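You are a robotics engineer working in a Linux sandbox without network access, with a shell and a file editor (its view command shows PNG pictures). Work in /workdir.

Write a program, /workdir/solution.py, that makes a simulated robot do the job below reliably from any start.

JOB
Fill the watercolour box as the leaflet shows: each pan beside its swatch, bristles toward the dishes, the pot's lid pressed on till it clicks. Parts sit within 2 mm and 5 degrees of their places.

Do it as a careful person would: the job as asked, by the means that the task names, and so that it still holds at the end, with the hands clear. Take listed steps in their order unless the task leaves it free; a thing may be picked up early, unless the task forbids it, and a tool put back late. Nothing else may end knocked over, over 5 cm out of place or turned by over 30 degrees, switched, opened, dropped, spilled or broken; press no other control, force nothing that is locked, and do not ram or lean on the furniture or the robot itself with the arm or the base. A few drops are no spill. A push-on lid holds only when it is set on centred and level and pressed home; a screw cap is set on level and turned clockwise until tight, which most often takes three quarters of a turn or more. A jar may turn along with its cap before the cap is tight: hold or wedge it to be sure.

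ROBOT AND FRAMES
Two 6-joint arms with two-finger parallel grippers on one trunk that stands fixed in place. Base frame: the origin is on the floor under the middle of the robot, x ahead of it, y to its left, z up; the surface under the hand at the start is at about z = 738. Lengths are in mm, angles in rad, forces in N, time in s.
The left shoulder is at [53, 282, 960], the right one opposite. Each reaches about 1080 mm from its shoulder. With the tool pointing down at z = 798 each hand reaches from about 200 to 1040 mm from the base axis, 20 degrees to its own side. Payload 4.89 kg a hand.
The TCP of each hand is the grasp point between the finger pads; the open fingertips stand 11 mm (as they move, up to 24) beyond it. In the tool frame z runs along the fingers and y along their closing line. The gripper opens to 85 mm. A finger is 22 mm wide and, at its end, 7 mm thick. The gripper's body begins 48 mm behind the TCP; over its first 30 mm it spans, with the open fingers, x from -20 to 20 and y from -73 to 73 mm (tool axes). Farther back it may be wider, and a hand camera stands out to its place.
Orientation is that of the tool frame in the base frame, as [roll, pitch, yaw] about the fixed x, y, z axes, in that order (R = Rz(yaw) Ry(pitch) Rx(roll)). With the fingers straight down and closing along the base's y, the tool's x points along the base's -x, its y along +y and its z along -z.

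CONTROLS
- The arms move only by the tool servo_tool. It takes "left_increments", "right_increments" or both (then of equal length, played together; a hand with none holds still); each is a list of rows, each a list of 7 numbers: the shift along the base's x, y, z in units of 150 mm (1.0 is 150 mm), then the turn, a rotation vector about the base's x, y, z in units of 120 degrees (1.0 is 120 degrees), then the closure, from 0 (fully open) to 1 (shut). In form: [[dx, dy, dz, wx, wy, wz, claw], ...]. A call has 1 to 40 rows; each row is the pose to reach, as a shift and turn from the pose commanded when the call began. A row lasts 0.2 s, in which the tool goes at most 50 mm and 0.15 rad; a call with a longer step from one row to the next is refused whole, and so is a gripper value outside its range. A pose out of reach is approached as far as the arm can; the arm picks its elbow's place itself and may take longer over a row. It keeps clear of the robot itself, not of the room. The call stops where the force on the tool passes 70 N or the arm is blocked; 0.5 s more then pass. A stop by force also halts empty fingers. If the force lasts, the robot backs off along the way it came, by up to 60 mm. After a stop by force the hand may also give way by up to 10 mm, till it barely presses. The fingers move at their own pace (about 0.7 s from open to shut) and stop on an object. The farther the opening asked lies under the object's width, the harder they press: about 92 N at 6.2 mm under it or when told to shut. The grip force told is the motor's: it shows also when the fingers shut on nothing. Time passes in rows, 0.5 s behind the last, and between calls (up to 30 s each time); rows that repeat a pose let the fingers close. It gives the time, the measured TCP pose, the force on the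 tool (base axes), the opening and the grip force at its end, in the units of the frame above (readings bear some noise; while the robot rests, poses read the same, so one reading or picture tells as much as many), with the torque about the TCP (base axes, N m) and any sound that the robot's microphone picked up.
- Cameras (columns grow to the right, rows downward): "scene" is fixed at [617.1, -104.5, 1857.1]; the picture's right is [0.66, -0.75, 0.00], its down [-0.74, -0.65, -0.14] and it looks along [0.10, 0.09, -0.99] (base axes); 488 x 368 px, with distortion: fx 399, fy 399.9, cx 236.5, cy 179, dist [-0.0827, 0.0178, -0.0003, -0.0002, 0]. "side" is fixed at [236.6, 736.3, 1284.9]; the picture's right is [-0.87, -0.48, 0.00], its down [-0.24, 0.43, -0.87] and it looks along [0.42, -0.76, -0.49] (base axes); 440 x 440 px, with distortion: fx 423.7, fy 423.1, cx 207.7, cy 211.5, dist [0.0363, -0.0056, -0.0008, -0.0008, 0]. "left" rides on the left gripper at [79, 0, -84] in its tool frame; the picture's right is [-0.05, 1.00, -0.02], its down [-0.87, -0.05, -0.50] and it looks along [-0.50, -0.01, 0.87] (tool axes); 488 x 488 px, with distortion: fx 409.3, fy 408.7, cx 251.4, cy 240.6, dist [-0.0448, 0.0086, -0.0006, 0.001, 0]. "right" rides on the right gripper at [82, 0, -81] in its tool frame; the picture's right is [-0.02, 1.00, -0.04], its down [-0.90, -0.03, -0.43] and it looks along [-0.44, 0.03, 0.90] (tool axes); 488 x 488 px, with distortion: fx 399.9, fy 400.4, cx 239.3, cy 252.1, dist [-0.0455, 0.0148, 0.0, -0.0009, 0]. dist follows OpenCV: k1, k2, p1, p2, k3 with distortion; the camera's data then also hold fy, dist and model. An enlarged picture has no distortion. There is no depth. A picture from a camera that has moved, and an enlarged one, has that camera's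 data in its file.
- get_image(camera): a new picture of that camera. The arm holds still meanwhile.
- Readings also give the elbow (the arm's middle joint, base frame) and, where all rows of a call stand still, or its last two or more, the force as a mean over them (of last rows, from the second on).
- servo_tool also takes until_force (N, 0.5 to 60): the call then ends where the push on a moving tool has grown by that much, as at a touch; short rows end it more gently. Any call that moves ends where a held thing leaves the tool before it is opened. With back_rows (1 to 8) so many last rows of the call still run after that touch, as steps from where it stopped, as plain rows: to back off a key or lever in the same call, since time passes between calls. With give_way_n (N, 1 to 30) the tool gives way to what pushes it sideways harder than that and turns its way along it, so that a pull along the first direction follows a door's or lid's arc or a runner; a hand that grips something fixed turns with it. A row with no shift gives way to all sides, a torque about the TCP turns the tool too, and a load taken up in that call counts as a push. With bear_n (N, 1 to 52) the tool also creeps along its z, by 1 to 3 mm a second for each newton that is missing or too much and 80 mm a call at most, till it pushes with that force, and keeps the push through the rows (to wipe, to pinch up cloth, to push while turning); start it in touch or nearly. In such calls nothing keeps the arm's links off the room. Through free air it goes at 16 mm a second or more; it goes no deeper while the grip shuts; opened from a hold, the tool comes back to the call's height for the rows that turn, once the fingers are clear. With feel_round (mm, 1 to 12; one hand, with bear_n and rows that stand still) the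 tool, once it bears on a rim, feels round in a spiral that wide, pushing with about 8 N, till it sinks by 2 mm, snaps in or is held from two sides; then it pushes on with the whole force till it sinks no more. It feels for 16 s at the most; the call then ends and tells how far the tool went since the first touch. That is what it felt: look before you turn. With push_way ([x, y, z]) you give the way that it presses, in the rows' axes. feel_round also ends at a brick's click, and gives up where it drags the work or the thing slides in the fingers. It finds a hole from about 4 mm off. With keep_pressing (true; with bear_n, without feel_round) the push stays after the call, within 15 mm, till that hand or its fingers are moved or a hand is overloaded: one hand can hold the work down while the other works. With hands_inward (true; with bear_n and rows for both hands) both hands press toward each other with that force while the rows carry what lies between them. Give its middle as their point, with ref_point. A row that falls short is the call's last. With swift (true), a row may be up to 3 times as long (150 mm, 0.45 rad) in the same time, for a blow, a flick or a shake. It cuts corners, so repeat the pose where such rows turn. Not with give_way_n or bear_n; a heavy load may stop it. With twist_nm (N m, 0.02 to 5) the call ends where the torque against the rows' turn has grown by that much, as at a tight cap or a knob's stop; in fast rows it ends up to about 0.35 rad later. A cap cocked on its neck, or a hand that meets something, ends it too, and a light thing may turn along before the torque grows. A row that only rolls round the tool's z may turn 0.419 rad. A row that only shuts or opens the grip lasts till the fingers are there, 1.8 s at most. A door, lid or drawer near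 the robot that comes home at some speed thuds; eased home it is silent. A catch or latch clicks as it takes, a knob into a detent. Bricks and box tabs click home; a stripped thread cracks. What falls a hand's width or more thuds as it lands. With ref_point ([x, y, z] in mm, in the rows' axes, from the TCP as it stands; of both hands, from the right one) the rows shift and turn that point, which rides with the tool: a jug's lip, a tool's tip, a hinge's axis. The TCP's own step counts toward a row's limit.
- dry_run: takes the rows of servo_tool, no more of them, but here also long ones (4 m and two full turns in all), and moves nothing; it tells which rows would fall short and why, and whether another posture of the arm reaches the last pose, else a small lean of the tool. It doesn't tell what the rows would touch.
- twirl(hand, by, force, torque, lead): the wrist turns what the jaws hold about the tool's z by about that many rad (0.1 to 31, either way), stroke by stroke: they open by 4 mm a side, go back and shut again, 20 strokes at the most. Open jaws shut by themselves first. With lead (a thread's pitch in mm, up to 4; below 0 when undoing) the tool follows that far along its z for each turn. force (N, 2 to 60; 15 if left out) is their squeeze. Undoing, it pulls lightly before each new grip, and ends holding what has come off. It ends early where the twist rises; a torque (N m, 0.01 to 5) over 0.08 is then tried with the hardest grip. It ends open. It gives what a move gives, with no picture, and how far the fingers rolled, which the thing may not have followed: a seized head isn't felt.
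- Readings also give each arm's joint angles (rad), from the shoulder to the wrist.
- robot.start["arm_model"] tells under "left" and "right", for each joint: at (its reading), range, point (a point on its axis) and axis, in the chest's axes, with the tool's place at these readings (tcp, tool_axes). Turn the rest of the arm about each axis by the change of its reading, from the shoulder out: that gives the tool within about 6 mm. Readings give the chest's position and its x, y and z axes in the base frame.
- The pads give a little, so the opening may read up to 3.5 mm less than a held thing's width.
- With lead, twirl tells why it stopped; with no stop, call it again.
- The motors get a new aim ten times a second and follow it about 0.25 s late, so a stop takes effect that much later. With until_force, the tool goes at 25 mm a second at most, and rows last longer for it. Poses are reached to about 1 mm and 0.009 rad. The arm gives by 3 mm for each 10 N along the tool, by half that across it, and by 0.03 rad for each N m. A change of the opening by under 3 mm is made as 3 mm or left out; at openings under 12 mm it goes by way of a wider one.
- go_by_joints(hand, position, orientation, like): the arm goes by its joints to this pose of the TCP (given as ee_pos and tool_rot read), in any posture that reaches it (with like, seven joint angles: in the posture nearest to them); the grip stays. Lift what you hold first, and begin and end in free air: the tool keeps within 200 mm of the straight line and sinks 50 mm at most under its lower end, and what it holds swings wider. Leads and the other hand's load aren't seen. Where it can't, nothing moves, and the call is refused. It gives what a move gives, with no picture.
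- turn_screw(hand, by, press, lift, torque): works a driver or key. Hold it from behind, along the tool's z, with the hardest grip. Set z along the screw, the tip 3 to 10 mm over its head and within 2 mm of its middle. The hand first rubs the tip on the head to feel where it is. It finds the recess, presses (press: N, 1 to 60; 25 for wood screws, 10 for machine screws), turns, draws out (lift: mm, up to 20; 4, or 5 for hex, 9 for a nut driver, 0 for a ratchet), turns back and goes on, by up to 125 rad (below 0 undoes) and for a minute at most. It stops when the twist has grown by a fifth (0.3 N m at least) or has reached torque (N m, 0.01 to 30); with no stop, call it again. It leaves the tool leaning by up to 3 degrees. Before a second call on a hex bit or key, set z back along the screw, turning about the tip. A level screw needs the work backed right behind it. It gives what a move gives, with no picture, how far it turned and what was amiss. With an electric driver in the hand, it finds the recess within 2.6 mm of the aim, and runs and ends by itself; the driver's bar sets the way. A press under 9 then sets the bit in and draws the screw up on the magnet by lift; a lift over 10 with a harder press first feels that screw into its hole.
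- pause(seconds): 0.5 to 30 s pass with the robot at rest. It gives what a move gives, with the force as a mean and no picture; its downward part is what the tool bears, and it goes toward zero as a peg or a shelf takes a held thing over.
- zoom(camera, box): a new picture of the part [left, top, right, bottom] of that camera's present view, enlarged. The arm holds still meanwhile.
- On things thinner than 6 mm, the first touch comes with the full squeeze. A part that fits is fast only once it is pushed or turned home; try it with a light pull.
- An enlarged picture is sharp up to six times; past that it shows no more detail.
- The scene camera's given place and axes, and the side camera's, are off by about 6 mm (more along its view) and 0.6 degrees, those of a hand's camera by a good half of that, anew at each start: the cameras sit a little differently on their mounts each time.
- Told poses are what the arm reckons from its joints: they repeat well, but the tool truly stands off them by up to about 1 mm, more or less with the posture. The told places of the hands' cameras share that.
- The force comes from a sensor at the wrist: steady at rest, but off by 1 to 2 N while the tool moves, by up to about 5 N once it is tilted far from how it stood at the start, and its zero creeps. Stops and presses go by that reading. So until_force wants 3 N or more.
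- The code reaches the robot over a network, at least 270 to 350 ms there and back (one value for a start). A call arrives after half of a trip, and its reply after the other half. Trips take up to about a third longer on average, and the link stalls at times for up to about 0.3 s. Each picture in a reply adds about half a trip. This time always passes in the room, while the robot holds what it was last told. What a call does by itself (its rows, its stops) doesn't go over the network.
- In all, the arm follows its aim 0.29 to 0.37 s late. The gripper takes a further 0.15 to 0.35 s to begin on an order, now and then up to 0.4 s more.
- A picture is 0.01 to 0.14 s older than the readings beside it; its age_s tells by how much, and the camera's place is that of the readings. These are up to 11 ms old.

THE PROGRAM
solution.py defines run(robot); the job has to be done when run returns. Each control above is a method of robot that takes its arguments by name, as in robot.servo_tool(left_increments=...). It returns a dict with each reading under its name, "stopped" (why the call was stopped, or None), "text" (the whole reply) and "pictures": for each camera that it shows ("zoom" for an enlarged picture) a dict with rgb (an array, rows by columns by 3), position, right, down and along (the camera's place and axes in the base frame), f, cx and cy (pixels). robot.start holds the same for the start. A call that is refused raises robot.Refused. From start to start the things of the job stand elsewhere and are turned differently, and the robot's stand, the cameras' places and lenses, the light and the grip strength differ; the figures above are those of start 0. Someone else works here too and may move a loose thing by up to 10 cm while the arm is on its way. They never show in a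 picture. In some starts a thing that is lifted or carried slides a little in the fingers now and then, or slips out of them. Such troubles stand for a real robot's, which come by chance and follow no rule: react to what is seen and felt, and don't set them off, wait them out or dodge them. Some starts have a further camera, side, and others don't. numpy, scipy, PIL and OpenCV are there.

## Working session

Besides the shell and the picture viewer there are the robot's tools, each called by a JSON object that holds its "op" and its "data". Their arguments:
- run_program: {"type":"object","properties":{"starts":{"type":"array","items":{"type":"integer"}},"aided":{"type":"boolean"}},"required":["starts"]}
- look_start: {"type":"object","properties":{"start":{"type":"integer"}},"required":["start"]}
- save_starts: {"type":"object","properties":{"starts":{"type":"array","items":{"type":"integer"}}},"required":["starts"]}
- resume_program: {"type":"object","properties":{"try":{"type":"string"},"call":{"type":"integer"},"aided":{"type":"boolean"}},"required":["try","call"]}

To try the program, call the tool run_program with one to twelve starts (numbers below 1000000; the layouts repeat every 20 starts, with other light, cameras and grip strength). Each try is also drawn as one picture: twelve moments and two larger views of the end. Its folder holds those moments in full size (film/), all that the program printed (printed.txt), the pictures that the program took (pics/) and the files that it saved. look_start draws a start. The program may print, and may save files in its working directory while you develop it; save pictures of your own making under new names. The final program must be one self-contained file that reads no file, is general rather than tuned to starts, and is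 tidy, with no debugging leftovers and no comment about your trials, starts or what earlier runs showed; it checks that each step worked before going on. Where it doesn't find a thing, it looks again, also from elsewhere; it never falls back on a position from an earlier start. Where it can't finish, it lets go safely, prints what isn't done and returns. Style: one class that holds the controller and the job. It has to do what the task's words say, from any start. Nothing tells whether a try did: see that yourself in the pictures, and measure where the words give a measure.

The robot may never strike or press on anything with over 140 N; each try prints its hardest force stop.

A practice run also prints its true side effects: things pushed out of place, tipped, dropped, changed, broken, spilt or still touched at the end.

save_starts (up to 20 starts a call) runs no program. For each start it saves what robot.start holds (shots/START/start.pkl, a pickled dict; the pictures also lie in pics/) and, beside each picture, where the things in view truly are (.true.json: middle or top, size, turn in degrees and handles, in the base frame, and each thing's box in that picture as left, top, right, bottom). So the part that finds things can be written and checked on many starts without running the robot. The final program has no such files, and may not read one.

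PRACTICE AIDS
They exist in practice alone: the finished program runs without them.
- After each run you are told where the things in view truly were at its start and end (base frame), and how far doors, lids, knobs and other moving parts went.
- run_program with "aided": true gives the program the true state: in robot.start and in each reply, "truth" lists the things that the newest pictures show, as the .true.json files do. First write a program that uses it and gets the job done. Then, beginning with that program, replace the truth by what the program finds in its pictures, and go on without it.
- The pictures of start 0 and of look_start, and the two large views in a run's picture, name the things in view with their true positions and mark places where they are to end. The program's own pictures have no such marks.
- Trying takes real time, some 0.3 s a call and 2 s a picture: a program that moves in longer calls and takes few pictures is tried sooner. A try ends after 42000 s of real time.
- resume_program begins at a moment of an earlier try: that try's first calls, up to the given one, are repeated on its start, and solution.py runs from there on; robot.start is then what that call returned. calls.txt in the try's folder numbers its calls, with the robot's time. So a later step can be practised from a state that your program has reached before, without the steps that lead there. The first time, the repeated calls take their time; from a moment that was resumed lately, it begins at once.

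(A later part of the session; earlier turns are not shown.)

```bash
cd /workdir && wc -l src/*.py && cat src/a_head.py
```

```text
  152 src/a_head.py
  246 src/b_arm.py
  369 src/c_see.py
  137 src/d_box.py
  227 src/e_parts.py
  132 src/f_plan.py
  121 src/g_hand.py
  168 src/h_job.py
 1552 total
"""Fill the watercolour box in the leaflet's order: rails, brushes, pans, dishes, pot, lid.

The hand cameras are calibrated on the box's swatches. Every part is then located by
fitting the edges of its model to pictures: before it is taken, in the hand, and in its seat.
Poses are 4 x 4 matrices, lengths are in mm and angles in rad.
"""
from functools import partial
from itertools import product
from types import SimpleNamespace

import cv2
import numpy as np
from numpy.linalg import inv, norm
from scipy import fft, ndimage
from scipy.optimize import least_squares, linear_sum_assignment
from scipy.spatial.transform import Rotation

DEG = np.pi / 180
SIDE = {"left": 1, "right": -1}
DOWN = np.diag([-1.0, 1.0, -1.0, 1.0])
OVER = np.diag([1.0, -1.0, -1.0, 1.0])
WIDE = 85.0
PAD_HALF_WIDTH = 11.0
TABLE_GUESS = 738.0

# The kit at its design size; its true scale is measured on the box. The box's frame lies on
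# its top, midway between the swatches, with x toward the far row and y away from the wells.
HALF = {"rail": (20, 88, 7), "brush": (5, 82.3, 5), "pan": (15.5, 10, 8.5),
        "dish": (22, 22, 10), "pot": (20, 20, 21.5), "lid": (23.2, 23.2, 5.9)}
COUNT = {"rail": 2, "brush": 2, "pan": 12, "dish": 2, "pot": 1, "lid": 1}
LONG, ROUND = ("rail", "brush"), ("dish", "pot", "lid")
CELLS, PITCH = (70, 42, 14, -14, -42, -70), 28
SWATCH_X, RAIL_X, BRUSH_X, WELL_X, WELL_Y = 76.43, 47, 12, 53, -142
BOX_SPAN = ((-85, -180, -18), (85, 100, 0))
REST_SPANS = (((-22.8, 52.8, 0), (22.8, 58.8, 16.3)), ((-22.8, -17.8, 0), (22.8, -11.8, 16.3)))
MAT_SPAN = ((-161, -441, -28), (161, 361, -18))
STAND_SPAN = ((-14, -62, -14), (14, 62, 4))
LABEL_HEIGHT = 0.2
HANDLE_LENGTH = 122.4
# How deep each part sinks into its seat, how high over its foot the fingertips may hold it,
# and how far from its middle.
SINK = {"rail": 5, "brush": 7.3, "pan": 7.5, "dish": 7, "pot": 7.3, "lid": 8}
GRIP_HEIGHTS = {"rail": (6.4, 9.5), "brush": (0, 2, 3.5), "pan": (8.8, 11, 13), "dish": (9, 14),
                "pot": (20, 30), "lid": (1.8, 6)}
GRIP_OFFSETS = {"rail": (0, 7, -7, 30, -30), "brush": (34, 0), "pan": (0, 2.5, -2.5)}
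SQUEEZE = 5
# How far off a close and a rough guess of a pose may be, along and about its axes.
CLOSE, ROUGH = (1, 1, 1, 0.015, 0.015, 0.02), (8, 8, 12, 0.01, 0.01, 0.03)


def shift(x, y, z):
    pose = np.eye(4)
    pose[:3, 3] = x, y, z
    return pose


def turn(x, y, z):
    pose = np.eye(4)
    pose[:3, :3] = cv2.Rodrigues(np.array([x, y, z], float))[0]
    return pose


def rotvec(pose):
    return Rotation.from_matrix(pose[:3, :3]).as_rotvec()


def apply(pose, points):
    return np.asarray(points, float) @ pose[:3, :3].T + pose[:3, 3]


def placed(pose, point):
    """The pose's orientation at another point."""
    return shift(*(point - pose[:3, 3])) @ pose


def nudged(pose, step):
    """The pose shifted by step[:3] and turned about its own origin by step[3:]."""
    return placed(turn(*step[3:]) @ pose, pose[:3, 3] + step[:3])


def between(start, end):
    """The step that nudges one pose onto another."""
    return np.r_[end[:3, 3] - start[:3, 3], rotvec(end @ inv(start))]


def heading(pose):
    return np.arctan2(pose[1, 0] - pose[0, 1], pose[0, 0] + pose[1, 1])


def levelled(pose):
    return shift(*pose[:3, 3]) @ turn(0, 0, heading(pose))


def upward(pose):
    """The axis of the pose's own frame that points most nearly up."""
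    axis = np.abs(pose[2, :3]).argmax()
    return np.eye(3)[axis] * np.sign(pose[2, axis])


def facing_up(axis):
    """An orientation that has this axis of its own frame pointing up."""
    pose = np.eye(4)
    pose[:3, :3] = np.roll(axis, 1), np.cross(axis, np.roll(axis, 1)), axis
    return pose


def unspun(pose, axis):
    """The pose turned about one of its own axes till the next one points as far up as it can."""
    return pose @ turn(*np.eye(3)[axis] * np.arctan2(pose[2, axis - 1], pose[2, (axis + 1) % 3]))


def unit(vectors):
    return vectors / (norm(vectors, axis=-1, keepdims=True) + 1e-9)


def strongest(fits):
    return max(fits, key=lambda result: result.evidence)


def block(pose, low, high, scale=1.0):
    """A solid cuboid, as its middle's pose and its half sizes."""
    low, high = np.multiply(low, scale), np.multiply(high, scale)
    return pose @ shift(*(low + high) / 2), np.abs(high - low) / 2


HOVER = shift(0, 0, -34)


class BoxFiller:
    """The controller and the job. A step that fails raises RuntimeError and is tried anew."""

    def __init__(self, robot):
        self.robot = robot
        self.reading = robot.start
        self.random = np.random.default_rng(0)
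        self.opening = {hand: WIDE for hand in SIDE}
        self.arm_error = {hand: np.zeros(3) for hand in SIDE}
        self.mount_error = {hand: np.eye(4) for hand in SIDE}
        self.lens = {hand: self.make_view(robot.start["pictures"][hand], hand) for hand in SIDE}
        self.mount = {hand: self.lens[hand].mount for hand in SIDE}
        self.scale = 0.96
        self.box = None
        self.mat = None
        self.seats = {}
        self.parts = []
        self.stands = []
        self.decoys = []
        self.tried_grips = []
        self.hand = "left"
        self.held = None
        self.clicked = False
```

```bash
cd /workdir && cat src/f_plan.py
```

```text
    # ------------------------------------------------------------------ planning

    def grips(self, part, target):
        """Ways to hold a part that suit how it lies and how it is to end: (cost, pose, width).

        The pose is the tool's in the part's frame. A part that is to be rolled by a quarter
        turn is held slantwise, so that the fingertips stay above both of its resting faces."""
        half, up, next_up = self.half(part.kind), upward(part.pose), upward(target)
        rolled = up @ next_up < 0.5
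        spun = part.kind in ROUND and up[2] != 0 and not rolled
        for yaw in np.arange(0, 360, 15 if spun else 90) * DEG:
            closing = turn(*up * yaw)[:3, :3] @ np.roll(up, 1)
            width = 2 * (half[0] if spun else np.abs(closing) @ half)
            if width > 60 or abs(closing @ next_up) > 0.1:
                continue
            along = next_up if rolled else np.cross(up, closing) * np.sign(closing.sum() + 0.01)
            if rolled:
                choices = [(abs(slant - 45) / 20, slant, 1.8, 0) for slant in (45, 36, 54, 28, 62)]
            else:
                heights = GRIP_HEIGHTS[part.kind] if up[2] > 0 else (4, 9, 13)
                choices = [(abs(slant) / 5 + 5 * i + 0.3 * j, slant, height * self.scale, offset)
                           for slant in (0, 12, -12, 24, -24) for i, height in enumerate(heights)
                           for j, offset in enumerate(GRIP_OFFSETS.get(part.kind, [0]))]
            for cost, slant, height, offset in choices:
                ahead = -np.cos(slant * DEG) * up - np.sin(slant * DEG) * along
                side = np.cross(closing, ahead)
                tip = sum((height - np.abs(way) @ half + PAD_HALF_WIDTH * abs(side @ way)) * way
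                          for way in ([up, next_up] if rolled else [up]))
                pose = shift(*(tip + offset * self.scale * along - self.fingertip(width) * ahead))
                pose[:3, :3] = np.transpose([side, closing, ahead])
                yield cost, pose, width

    def room(self, hand, pose, width, solids):
        """The clearance that the open fingers can have round a part, and the opening for it."""
        best = (-np.inf, width)
        for margin in (4.5, 3, 2, 1.2):
            if best[0] >= margin:
                break
            gripper = self.gripper(hand, width + 2 * margin)
            gap = self.gap(gripper, solids, pose)
            if gap > 0:
                gap = self.gap(gripper, solids, shift(0, 0, 3.5) @ pose)
            best = max(best, (min(gap, margin), width + 2 * margin))
        return best

    def strain(self, hand, pose):
        """How awkward a pose is for an arm: far out, or with the camera turned outward."""
        out = self.outward(hand, pose[:3, 3] - 250 * pose[:3, 2])
        return 1 + unit(out) @ pose[:3, 0] + max(0, norm(out) - 860) / 40

    def access(self, hand, pose, width, solids, leans=(0,)):
        """How the hand can get to a pose, leaning outward if it has to, or None."""
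        out, tip = self.outward(hand, pose[:3, 3]), apply(pose, [0, 0, self.fingertip(width)])
        for lean in np.multiply(leans, DEG):
            tipped = shift(*tip) @ turn(*np.cross(unit(out), [0, 0, lean])) @ shift(*-tip)
            leaning = shift(0, 0, 6 * lean) @ tipped @ pose
            if self.strain(hand, leaning) < 5 and self.posture(hand, leaning) is not None:
                room, opening = self.room(hand, leaning, width, solids)
                if room > -0.3 and all(self.posture(hand, near, 0.1) is not None
                                       for near in (shift(0, 0, 40) @ leaning, leaning @ HOVER)):
                    return SimpleNamespace(pose=leaning, opening=opening,
                                           cost=40 * lean + max(0, 3 - room) ** 2)
        return None

    def plan(self, part, targets):
        """The easiest way to take a part to one of the targets, or None."""
        solids, tried, options = self.obstacles(but=part), {}, []

        def access(hand, pose, width, leans):
            key = (hand, len(leans), *pose[:3].round(2).ravel())
            if key not in tried:
                tried[key] = self.access(hand, pose, width, solids, leans)
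            return tried[key]

        for (cost, grip, width), hand in product(self.grips(part, targets[0]), SIDE):
            cost += (hand != self.hand) + self.strain(hand, part.pose @ grip)
            cost += sum(1.5 for pose in self.tried_grips
                        if norm((pose - part.pose @ grip) * [40, 40, 40, 1]) < 9)
            options += [SimpleNamespace(part=part, hand=hand, grip=grip, width=width, target=target,
                                        cost=cost + self.strain(hand, target @ grip))
                        for target in targets]
        best = None
        for option in sorted(options, key=lambda option: option.cost):
            if best and option.cost >= best.cost:
                break
            option.take = access(option.hand, part.pose @ option.grip, option.width, (0, 3, 6, 10))
            leave = option.take and access(option.hand, option.target @ option.grip, option.width, (0,))
            if leave:
                option.cost += option.take.cost + leave.cost
                best = option if not best or option.cost < best.cost else best
        return best

    def stagings(self, part, lying):
        """Poses at free places on the mat, between the arms, in which to set a part down."""
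        solids = self.things(but=part) + self.stands
        low, high = np.multiply(MAT_SPAN, self.scale)
        spots = apply(self.mat, list(product(np.arange(low[0] + 30, high[0] - 30, 15),
                                             np.arange(low[1] + 30, high[1] - 30, 15), [high[2]])))
        spots[:, 2] -= self.lowest(self.body(part.kind, lying))
        poses, taken = [], []
        for spot in sorted(spots, key=lambda at: max(norm(self.outward(hand, at)) for hand in SIDE)):
            if len(taken) < 4 and all(norm(spot - other) > 70 for other in taken):
                turned = [placed(self.mat @ turn(0, 0, yaw * DEG) @ lying, spot)
                          for yaw in range(0, 360, 30)]
                free = [pose for pose in turned if self.gap(self.body(part.kind, pose), solids) > 17]
                poses, taken = poses + free, taken + [spot] * bool(free)
        return poses

    def detour(self, part):
        """A plan that rolls a tipped part toward upright or sets a part down for the other hand."""
        up = upward(part.pose)
        ways = [up] if up[2] > 0 else [np.eye(3)[2], up] if up[2] == 0 else [
            *(way * np.eye(3)[np.argmin(HALF[part.kind][:2])] for way in (1, -1)), up]
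        for way in ways:
            targets = [pose for pose in self.stagings(part, facing_up(way))
                       if way is not up or norm(between(pose, part.pose) * [1, 1, 1, 60, 60, 60]) > 40]
            plan = targets and self.plan(part, targets)
            if plan:
                return plan
        return None

    def way_round(self, part):
        """A detour for a part, or else for a loose one beside it that may keep the fingers off."""
        def apart(other):
            return self.gap(self.body(part.kind, part.pose), self.body(other.kind, other.pose))

        for other in sorted(self.loose(), key=apart):
            plan = apart(other) < 14 and self.detour(other)
            if plan:
                return plan
        raise RuntimeError(f"there is no way to take hold of the {part.kind}")
```

```bash
cd /workdir && cat src/g_hand.py
```

```text
    # ------------------------------------------------------------------ handling

    def pick(self, plan):
        """Take a part, after a last look that it is still there."""
        hand, part, take = plan.hand, plan.part, inv(plan.part.pose) @ plan.take.pose
        self.tried_grips.append(part.pose @ plan.grip)
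        self.make_room(hand)
        self.opening[hand] = plan.take.opening
        self.travel(hand, part.pose @ take @ HOVER)
        view = self.snap(hand, self.corners("rail", part.pose) if part.kind == "rail" else None)
        found = self.fit(part.kind, part.pose, [view], [1.5, 1.5, 0.2, 0.004, 0.004, 0.03],
                         solids=self.things(but=part))
        if found.support < 0.4:
            self.decoys.append(part.pose)
            raise RuntimeError(f"the {part.kind} is no longer where it was")
        part.pose = found.pose
        if self.move(hand, part.pose @ take, 3.5, until_force=7):
            raise RuntimeError(f"the fingers met something on their way to the {part.kind}")
        self.settle(hand, part.pose @ take, [[0, 0, 24]])
        width = self.jaws(hand, plan.width - SQUEEZE)
        if not self.gripping(hand) or width > plan.width + 1.5:
            raise RuntimeError(f"the fingers did not close on the {part.kind}")
        if part.kind == "brush" and not self.in_box(part.pose):
            self.stands.append(block(part.pose, *STAND_SPAN, self.scale))
        pose = inv(self.tool(hand)) @ part.pose
        closing = pose[:3, :3] @ plan.grip[:3, 1]
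        pose = turn(*np.cross(closing, [0, 1, 0])) @ pose
        self.held = SimpleNamespace(hand=hand, part=part, width=plan.width,
                                    pose=placed(pose, (inv(self.tool(hand)) @ part.pose)[:3, 3] * [1, 0, 1]))
        self.move(hand, shift(0, 0, 24) @ self.tool(hand), 7)

    def check_load(self, view):
        """Measure how the part sits between the fingers."""
        hand, kind = self.held.hand, self.held.part.kind
        tool = view.pose @ inv(self.mount[hand] @ self.mount_error[hand])
        fits = [self.fit(kind, tool @ self.held.pose, [view], spread, tool[:3, :3], self.things())
                for spread in ([0.6, 0.3, 0.25, 0.005, 0.02, 0.005], [4, 0.3, 3, 0.005, 0.2, 0.005])]
        found = fits[fits[1].support > fits[0].support + 0.15]
        if found.support < 0.4:
            raise RuntimeError(f"the {kind} cannot be made out in the fingers")
        self.held.pose = inv(tool) @ found.pose

    def release(self):
        """Open as far as there is room, and draw the fingers up."""
        hand, part, width = self.held.hand, self.held.part, self.held.width
        part.pose = self.tool(hand) @ self.held.pose
        _, opening = self.room(hand, shift(0, 0, 2) @ self.tool(hand), width, self.obstacles())
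        self.held = None
        self.jaws(hand, opening)
        self.move(hand, shift(0, 0, 30) @ self.tool(hand), 5)

    def tip_in(self, target, sink):
        """Dip a corner of a rail into its pocket, slide it to the walls and lay the rail level."""
        half = self.half("rail")
        foot = placed(self.box, apply(target, [0, 0, -half[2]]))
        for slide, height, dip in ((1.8, 5, 1.7), (1.8, 0.3, 1.7), (-0.6, 0.3, 1.7), (-0.9, -3, 0)):
            tipped = shift(slide, slide, sink + height) @ turn(dip / half[1], -dip / half[0], 0)
            self.move(self.held.hand, foot @ tipped @ inv(foot) @ target @ inv(self.held.pose), 1.2,
                      until_force=8)

    def lower(self, target, sink):
        """Lower the held part toward a target till it bears; returns how much too high it is."""
        hand, kind, goal = self.held.hand, self.held.part.kind, target @ inv(self.held.pose)
        above = shift(0, 0, sink + 2.5) @ goal
        if self.room(hand, shift(0, 0, 2.5) @ goal, self.held.width, self.obstacles())[0] < -0.5:
            raise RuntimeError(f"the {kind} sits badly in the fingers")
        if kind == "rail" and sink:
            self.tip_in(target, sink)
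        elif not self.move(hand, above, 3, until_force=7):
            self.settle(hand, above, self.corners(kind, self.held.pose))
        self.move(hand, shift(0, 0, -4.5) @ goal, 1.2, until_force=8)
        if kind == "lid":
            self.listen()
        return self.tool(hand)[2, 3] - goal[2, 3]

    def put(self, target, sink):
        """Set the held part down at a target, sunk by so much into the box or else on the mat."""
        hand, kind, in_box = self.held.hand, self.held.part.kind, inv(self.box) @ target
        self.travel(hand, shift(0, 0, sink + 10) @ target @ inv(self.held.pose))
        for offset in ((0, 0), (0, 0), (0.8, 0), (-0.8, 0), (0, 0.8), (0, -0.8)):
            view = self.snap(hand)
            self.check_load(view)
            if sink:
                view.fingers += self.load(hand, self.tool(hand))
                self.track_box([view])
            height = self.lower(shift(*offset, 0) @ self.box @ in_box, sink)
            if height < (1.3 if kind == "rail" and sink else 3):
                return self.release()
            self.move(hand, shift(0, 0, max(4, sink + 9 - height)) @ self.tool(hand), 6)
        raise RuntimeError(f"the {kind} does not go in")

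    def recover(self):
        """After a failed step: get the hand empty and clear of the work."""
        hand = self.hand
        if self.held and not self.gripping(hand):
            part = self.held.part
            part.pose, self.held = self.tool(hand) @ self.held.pose, None
            self.move(hand, shift(0, 0, 30) @ self.tool(hand), 6)
            self.search(part)
        elif self.held:
            self.set_aside()
        elif self.lowest(self.gripper(hand), self.tool(hand)) < TABLE_GUESS + 70:
            if self.gripping(hand):
                self.jaws(hand, self.reading[hand + "_width"] + 5)
            self.move(hand, shift(0, 0, 30) @ self.tool(hand), 6)

    def set_aside(self):
        """Set the held part down on a free place if there is a way to one, else where it is."""
        hand, part = self.held.hand, self.held.part
        self.move(hand, shift(0, 0, 20) @ self.tool(hand), 6)
        now = self.tool(hand) @ self.held.pose
        for target in sorted(self.stagings(part, facing_up(upward(now))),
                             key=lambda pose: norm(between(now, pose)[3:])):
            goal = target @ inv(self.held.pose)
            if self.access(hand, shift(0, 0, 4) @ goal, self.held.width, self.obstacles()):
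                self.travel(hand, shift(0, 0, 25) @ goal)
                break
        drop = self.lowest(self.load(hand, self.tool(hand))) - self.levels()[0] + 5
        self.move(hand, shift(0, 0, -drop) @ self.tool(hand), 1.5, until_force=5)
        self.release()
```

```bash
cd /workdir && cat src/h_job.py src/e_parts.py
```

```text
    # ------------------------------------------------------------------ the job

    def offset(self, part, seat):
        """How far a part's middle is from its place in a seat, in the box's axes."""
        return apply(inv(self.box), part.pose[:3, 3]) - seat.place

    def targets(self, seat):
        """The poses in which a part fills a seat, allowing for the play of its rail or pot."""
        base = seat.base and seat.base.part
        play = self.offset(base, seat.base) * [0.5, 0.5, 0] if base else 0
        step = 15 if seat.kind in ROUND else 360 if seat.kind == "brush" else 180
        return [self.box @ shift(*(seat.place + play)) @ turn(0, 0, yaw * DEG)
                for yaw in range(0, 360, step)]

    def seated(self, part, seat):
        """Whether the part's measured pose is that of the seat, with no end standing proud."""
        offset = self.offset(part, seat)
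        proud = abs(offset[2]) + np.abs(part.pose[2, :2]) @ self.half(part.kind)[:2]
        angle = (np.arccos(np.clip(part.pose[2, 2], -1, 1)) if seat.kind in ROUND
                 else min(norm(between(part.pose, target)[3:]) for target in self.targets(seat)))
        return norm(offset[:2]) < (1.3 if seat.kind == "brush" else 1.8) and proud < 2.7 and angle < 4 * DEG

    def unfilled(self):
        return [seat for seat in self.seats.values() if seat.part is None]

    def loose(self):
        used = [id(seat.part) for seat in self.seats.values()]
        return [part for part in self.parts if id(part) not in used]

    @staticmethod
    def match(seats, parts):
        """The pans among the parts, under the names of the cells whose swatches suit them best."""
        cells = [seat for seat in seats if seat.kind == "pan"]
        pans = [part for part in parts if part.kind == "pan"]
        costs = [[0.2 if pan.paint is None else norm(pan.paint - cell.colour) for pan in pans]
                 for cell in cells]
        return {cells[i].name: pans[j] for i, j in zip(*linear_sum_assignment(np.square(costs)))}

    def choose(self, seat):
        """The loose part that belongs in a seat, or None if it has not been found."""
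        if seat.kind == "pan":
            return self.match(self.unfilled(), self.loose()).get(seat.name)
        return min((part for part in self.loose() if part.kind == seat.kind), default=None,
                   key=lambda part: norm(self.offset(part, seat)))

    def deliver(self, part, seat):
        """Put a part in its seat; without a seat or a way to it, set it down on the mat."""
        direct = seat and upward(part.pose)[2] > 0 and self.plan(part, self.targets(seat))
        plan = direct or self.way_round(part)
        self.pick(plan)
        self.put(plan.target, SINK[part.kind] * self.scale if direct else 0)

    def press_lid(self, lid):
        """Press on the lid's middle with the fingertips, ever harder; returns whether it clicked."""
        top = apply(lid.pose, self.half("lid") * [0, 0, 1])
        pose = shift(*top) @ DOWN @ shift(0, 0, -self.fingertip(15))
        hand = min(SIDE, key=lambda name: norm(self.outward(name, top)))
        way = self.access(hand, shift(0, 0, 8) @ pose, 6, self.obstacles(), (0, 3, 6))
        if not way:
            raise RuntimeError("the lid cannot be reached")
        self.make_room(hand)
        self.opening[hand] = way.opening
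        self.travel(hand, way.pose)
        for force in (20, 35, 48, 60):
            if not self.clicked:
                self.move(hand, shift(0, 0, -48) @ way.pose, 1.25, until_force=force)
                self.listen()
        self.move(hand, way.pose, 3)
        return self.clicked

    def strays(self, seat):
        """The parts, but for the one that a seat wants, that lie in the box out of their place."""
        chosen = [(self.choose(other), other) for other in self.unfilled()]
        kept = [id(part) for part, home in chosen if part and (home is seat or self.seated(part, home))]
        return [part for part in self.loose() if self.in_box(part.pose) and id(part) not in kept]

    def advance(self, seat):
        """Do the next thing that a seat needs."""
        part = max(self.strays(seat), default=self.choose(seat), key=lambda stray: stray.pose[2, 3])
        if part is None:
            self.take_stock(self.sweep(self.random.uniform(-40, 40)))
            self.decoys.clear()
        elif self.doubted(part) or not self.inspect(part):
            self.decoys.append(part.pose)
            self.search(part)
        elif any(stray is part for stray in self.strays(seat)):
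            self.deliver(part, None)
        elif self.choose(seat) is part:
            if not self.seated(part, seat):
                self.deliver(part, seat)
            elif seat.kind != "lid" or self.clicked:
                seat.part = part
            elif not self.press_lid(part):
                self.deliver(part, seat)

    def take_stock(self, views):
        """Check all that the views show: reopen upset seats, strike lost parts, find missing ones."""
        self.track_box(views)
        seats = {id(seat.part): seat for seat in self.seats.values()}
        for part in self.parts:
            near, seat = self.views_on(part.pose, views), seats.get(id(part))
            if len(near) < 3 or (seat and seat.kind in ("rail", "pot")):
                continue
            support = self.recognise(part, near, 0.45)
            if seat and (support < 0.4 or not self.seated(part, seat)):
                print(f"{seat.name}: to be looked at again")
                seat.part = None
            elif support < 0.33:
                self.strike(part)
        self.discover(views)

    def review(self):
        """Look the full box over and reopen each seat whose part is not right."""
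        hand, views = self.handy(self.box[:3, 3]), []
        for y, sway in product((-120, -40, 40), (-20, 20)):
            views += self.look(hand, apply(self.box, [0, y, 10]), 220, 0, -12 * DEG, sway * DEG)
        self.take_stock(views)
        for name, pan in self.match(self.seats.values(), self.parts).items():
            if self.seats[name].part is not pan:
                self.seats[name].part = None

    def prepare(self):
        self.withdraw()
        self.lay_out(self.calibrate())
        self.discover(self.sweep())

    def withdraw(self):
        self.recover()
        for hand in sorted(SIDE, key=lambda name: name != self.hand):
            self.park(hand)

    def attempt(self, name, step, tries=1):
        """Take a step, recovering after each failure; returns whether it got through."""
        for _ in range(tries):
            for action in (step, self.recover, self.recover, self.recover):
                try:
                    action()
                except (RuntimeError, ValueError, self.robot.Refused) as trouble:
                    print(f"{name}: {trouble}")
                    continue
                if action is step:
                    return True
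                break
        return False

    def fill(self):
        """Work at the first empty seat till none is left; returns False if one uses up its turns."""
        while self.unfilled():
            seat = self.unfilled()[0]
            seat.turns += 1
            if seat.turns > 30:
                return False
            self.attempt(seat.name, partial(self.advance, seat))
        return True

    def run(self):
        going = self.attempt("survey", self.prepare, 5)
        for _ in range(3):
            if going and self.unfilled():
                going = self.fill() and self.attempt("review", self.review, 5)
        undone = [seat.name for seat in self.unfilled()] if self.seats else ["the whole box"]
        if not self.attempt("withdrawal", self.withdraw, 5):
            undone.append("clearing the hands")
        print("Not done: " + ", ".join(undone) if undone else "The box is filled.")


def run(robot):
    BoxFiller(robot).run()
    # ------------------------------------------------------------------ finding parts

    def missing(self, kind):
        return COUNT[kind] - sum(part.kind == kind for part in self.parts)

    def strike(self, part):
        self.parts = [other for other in self.parts if other is not part]

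    def in_box(self, pose):
        x, y, _ = apply(inv(self.box), pose[:3, 3]) / self.scale
        return BOX_SPAN[0][0] < x < BOX_SPAN[1][0] and BOX_SPAN[0][1] < y < BOX_SPAN[1][1]

    def corners(self, kind, pose, margin=0.0):
        return apply(pose, np.array(list(product((-1, 1), repeat=3))) * (self.half(kind) + margin))

    def alike(self, kind, pose, other, tolerance):
        """Whether a part takes up the same space in two poses."""
        one, two = (np.c_[at[:3, :3] * HALF[kind] @ at[:3, :3].T, at[:3, 3]] for at in (pose, other))
        return norm(one - two) < tolerance

    def doubted(self, part):
        """Whether closer looks have more than once failed to find a part in this pose."""
        return sum(self.alike(part.kind, part.pose, pose, 3) for pose in self.decoys) > 1

    def views_on(self, pose, views):
        """The nearest few views that show a place."""
        point = pose[None, :3, 3]
        seeing = [view for view in views if self.shows(view, point, [self.leaflet()])[0]]
        return sorted(seeing, key=lambda view: norm(view.pose[:3, 3] - point))[:5]

    def paint(self, pose, views, solids):
        """The colour of a pan's paint as a share of its rim's white, or None if out of sight."""
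        inner = np.array(list(product((-9, -3, 3, 9), (-4, 0, 4), [8])))
        rim = np.vstack(self.rectangle((0, 0, 7.5), 14.9, 9.4, 2))
        rims = [rim[:, :3] + np.cross(rim[:, 3:6], [0, 0, 0.4 * out]) for out in range(-2, 3)]
        inner, rims = apply(pose, inner * self.scale), apply(pose, np.multiply(rims, self.scale))
        shares = []
        for view in views:
            colour, seen = self.colour(view, inner, solids), self.shows(view, rims[2], solids)
            facing = unit(view.pose[:3, 3] - pose[:3, 3]) @ pose[:3, 2] > 0.2
            if facing and colour is not None and seen.sum() > 8:
                band = self.sample(view.rgb, self.project(view, rims[:, seen]))
                white = band[band.min(2).argmax(0), np.arange(seen.sum())]
                shares.append(colour / (np.median(white, axis=0) + 1))
        return np.median(shares, axis=0) if shares else None

    def tinted(self, kind, pose, views, solids=()):
        """The share of a small part's upper face or rim that is white, or blue for the lid."""
        if kind in LONG:
            return 1.0
        up, arc = upward(pose), np.linspace(0, 2 * np.pi, 32, endpoint=False)[:, None]
        ring = np.cos(arc) * np.roll(up, 1) + np.sin(arc) * np.roll(up, 2)
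        if kind == "pan":
            ring /= np.abs(ring).max(1, keepdims=True)
        points = apply(pose, (ring * (0.95 if up[2] > 0 else 0.55) + 0.95 * up) * self.half(kind))
        shares = []
        for view in views:
            pixels = np.int32(self.project(view, points[self.shows(view, points, solids)]) + 0.5)
            shares += list(view.tints[pixels[:, 1], pixels[:, 0], int(kind == "lid")])
        return np.mean(shares) if shares else 0.0

    @staticmethod
    def leeway(kind, wide):
        """How far a part may be from a guess, along and about its own axes."""
        lever = np.hypot(np.roll(HALF[kind], 1), np.roll(HALF[kind], 2))
        if wide:
            return [3, 3, 3, *np.minimum(0.25, 7 / lever)]
        return [2, 2, 1.6, *np.minimum([0.025, 0.025, 0.07], 2.6 / lever)]

    def measure(self, kind, guess, views, solids):
        """Refine a part's pose; try it turned over too, and a rail shifted by a cell."""
        def refined(pose):
            result = self.fit(kind, pose, views, CLOSE, solids=solids)
            if kind == "pan":
                result.paint = self.paint(result.pose, views, solids)
            elif kind != "rail":
                result.pose = unspun(result.pose, 1 if kind == "brush" else 2)
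            return result

        found = refined(guess)
        if kind == "pan":
            return min(found, refined(found.pose @ OVER),
                       key=lambda result: 0.85 if result.paint is None else result.paint.min())
        butt = (2 * HALF["brush"][1] - HANDLE_LENGTH) * self.scale
        changes = {"brush": [shift(0, butt, 0) @ turn(0, 0, np.pi)],
                   "rail": [OVER] + [shift(0, way * PITCH * self.scale, 0) for way in (1, 1, -1, -1)]}
        for change in changes.get(kind, [OVER]):
            other = refined(found.pose @ change)
            if all((other.support - luck) * other.count > (found.support - luck) * found.count + 8
                   for luck in ((0.35,) if kind == "brush" else (0.12, 0.5))):
                found = other
        return found

    def sightings(self, kind, views):
        """Where a part of this kind may be, the likeliest first: (pose, the eye that saw it)."""
        _, mat, top = self.levels()
        lyings = [np.eye(4), turn(np.pi / 2, 0, 0), turn(0, np.pi / 2, 0)]
        lyings, hits, distinct = lyings[:{"pan": 3, "pot": 2}.get(kind, 1)], [], []
        for view, lying in product(views, lyings):
            box_in_sight = self.shows(view, self.edges("box", self.box, view.pose[:3, 3])[0]).any()
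            for level in (mat - 5, top + 9)[:1 + box_in_sight]:
                resting = shift(0, 0, level - self.lowest(self.body(kind, lying))) @ lying
                spotted = (self.spot_brushes(level + 12, view) if kind == "brush"
                           else self.spot(kind, resting, view, 2.5 if kind == "rail" else 1.25))
                hits += [(score * self.tinted(kind, pose, [view]), pose, view.pose[:3, 3])
                         for score, pose in spotted[:80] if self.in_box(pose) == (level > top)]
        for score, pose, eye in sorted(hits, key=lambda hit: -hit[0])[:600]:
            if score > 0.15 and not any(self.alike(kind, pose, other, 6) for other, _ in distinct):
                distinct.append((pose, eye))
        return distinct

    def restings(self, kind, pose, eye, wide):
        """The poses along a line of sight in which a part could lie; if wide, tilted ones too."""
        solids, (table, _, top), up = self.obstacles(), self.levels(), upward(pose)
        crest, step = apply(pose, up * self.half(kind)), (2 if wide else 1) * self.scale * 10 / 3
        ray = (crest - eye) / (crest[2] - eye[2])
        for one, two in product((0, 1.4, -1.4) if wide else (0,), repeat=2):
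            tilt = (one * np.roll(up, 1) + two * np.roll(up, 2)) * self.leeway(kind, wide)[3:]
            lying = shift(*crest) @ turn(*pose[:3, :3] @ tilt) @ shift(*-crest) @ pose
            for level in np.arange(table, top + 45, step):
                guess = shift(*ray * (level - self.lowest(self.body(kind, lying)))) @ lying
                sunk, raised = 7 * self.in_box(guess), 9 * (kind == "brush")
                if -sunk - step / 2 < self.gap(self.body(kind, guess), solids) < raised + step / 2:
                    yield guess

    def locate(self, kind, guesses, views, wide, solids):
        """The best fit of a part from these guesses."""
        best = strongest(self.fit(kind, guess, views, self.leeway(kind, wide), guess[:3, :3], solids)
                         for guess in guesses)
        return self.measure(kind, best.pose, views, solids) if best.support > 0.3 else best

    def candidates(self, kind, sightings, views, wide):
        """Parts measured at the best sightings that nothing known accounts for, while any lack."""
        lacking = self.missing(kind)
        tries, found = 25 + 2 * lacking, []
        for pose, eye in sightings:
            if not tries or not self.missing(kind):
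                return
            known = [solid for part in self.parts + found if not self.in_box(part.pose)
                     for solid in self.body(part.kind, part.pose)]
            if self.hidden(eye, pose[None, :3, 3], known)[0] or any(
                    self.alike(kind, pose, part.pose, 4) for part in self.parts + found):
                continue
            near, solids = self.views_on(pose, views), self.things()
            guesses = list(self.restings(kind, pose, eye, wide))
            if guesses and len(near) > 1:
                tries -= 1
                part = self.locate(kind, guesses, near, wide, solids)
                if (part.support > 0.4 and part.evidence > 30
                        and self.tinted(kind, part.pose, near, solids) > 0.75):
                    found.append(part)
                    tries = tries if len(found) < lacking else min(tries, 5)
                    yield part

    def admit(self, part):
        """List a part if one of its kind is missing and there is room for it."""
        sunk = shift(0, 0, 5 * self.in_box(part.pose))
        free = self.gap(self.body(part.kind, part.pose), self.obstacles(), sunk) > -4.5
        if free and self.missing(part.kind) and not self.doubted(part):
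            self.parts.append(part)

    def discover(self, views):
        """List the missing parts that the views show: plain cases first, then the best others."""
        sightings = {kind: self.sightings(kind, views) for kind in COUNT if self.missing(kind)}
        unsure = []
        for wide, kind in product((False, True), sightings):
            for part in self.candidates(kind, sightings[kind], views, wide):
                if part.support > 0.62:
                    self.admit(part)
                else:
                    unsure.append(part)
        for part in sorted(unsure, key=lambda result: -result.evidence):
            self.admit(part)

    def sweep(self, stagger=0):
        """Overlapping pictures of the table round the box."""
        views = []
        for hand in sorted(SIDE, key=lambda name: name != self.hand):
            for column, y in enumerate((60, 200, 320, 440)):
                rows = (-280, -170, -60, 50, 160)[:4 if column == 0 else 5]
                for x in rows[::1 if column % 2 else -1]:
                    point = apply(self.mat, [x - stagger, (y + stagger) * SIDE[hand] - 40, -18])
                    views += self.look(hand, point, 290, lean=-6 * DEG)
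        return views

    def handy(self, point):
        """The hand that is best placed for a point; the one at work is preferred."""
        return min(SIDE, key=lambda hand: max(780, norm(self.outward(hand, point)))
                   - 0.3 * SIDE[hand] * point[1] + 130 * (hand != self.hand))

    def search(self, part):
        """Strike a lost part from the list and look for it round its last place."""
        self.strike(part)
        point = np.r_[part.pose[:2, 3], self.levels()[1]]
        hand, views = self.handy(point), []
        for x, y in ((0, 0), (-70, -70), (-70, 70), (60, 70), (60, -70)):
            views += self.look(hand, point + [x, y, 0], 290, lean=-12 * DEG)
        self.take_stock(views)

    def recognise(self, part, views, enough):
        """Measure a part anew if enough of its edges are found; returns the share that was."""
        solids = self.things(but=part)
        found = self.locate(part.kind, [part.pose], views, False, solids)
        if found.support < 0.6:
            rough = self.locate(part.kind, [part.pose] * 3, views, True, solids)
            found = rough if rough.support > found.support + 0.08 else found
        if found.support > enough:
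            part.pose, part.paint = found.pose, found.paint
        return found.support

    def inspect(self, part):
        """Measure a part from close by; returns whether it is still about where it was."""
        point, long = part.pose[:3, 3], part.kind in LONG
        hand, views = self.handy(point), []
        for angles in ((0, 0, 20), (0, 0, -20), (0, 28, 0), (60, 0, -10), (-60, 0, 10), (0, -15, 0)):
            views += self.look(hand, point, 240 if long else 175, *np.multiply(angles, DEG),
                               self.corners(part.kind, part.pose, 12) if long else None)
            if len(views) < 2 + long:
                continue
            if self.in_box(part.pose):
                self.track_box(views)
            enough = 0.58 if len(views) == 2 else 0.45
            support = self.recognise(part, views, enough)
            if not 0.3 < support <= enough:
                return support > enough
        return False
```

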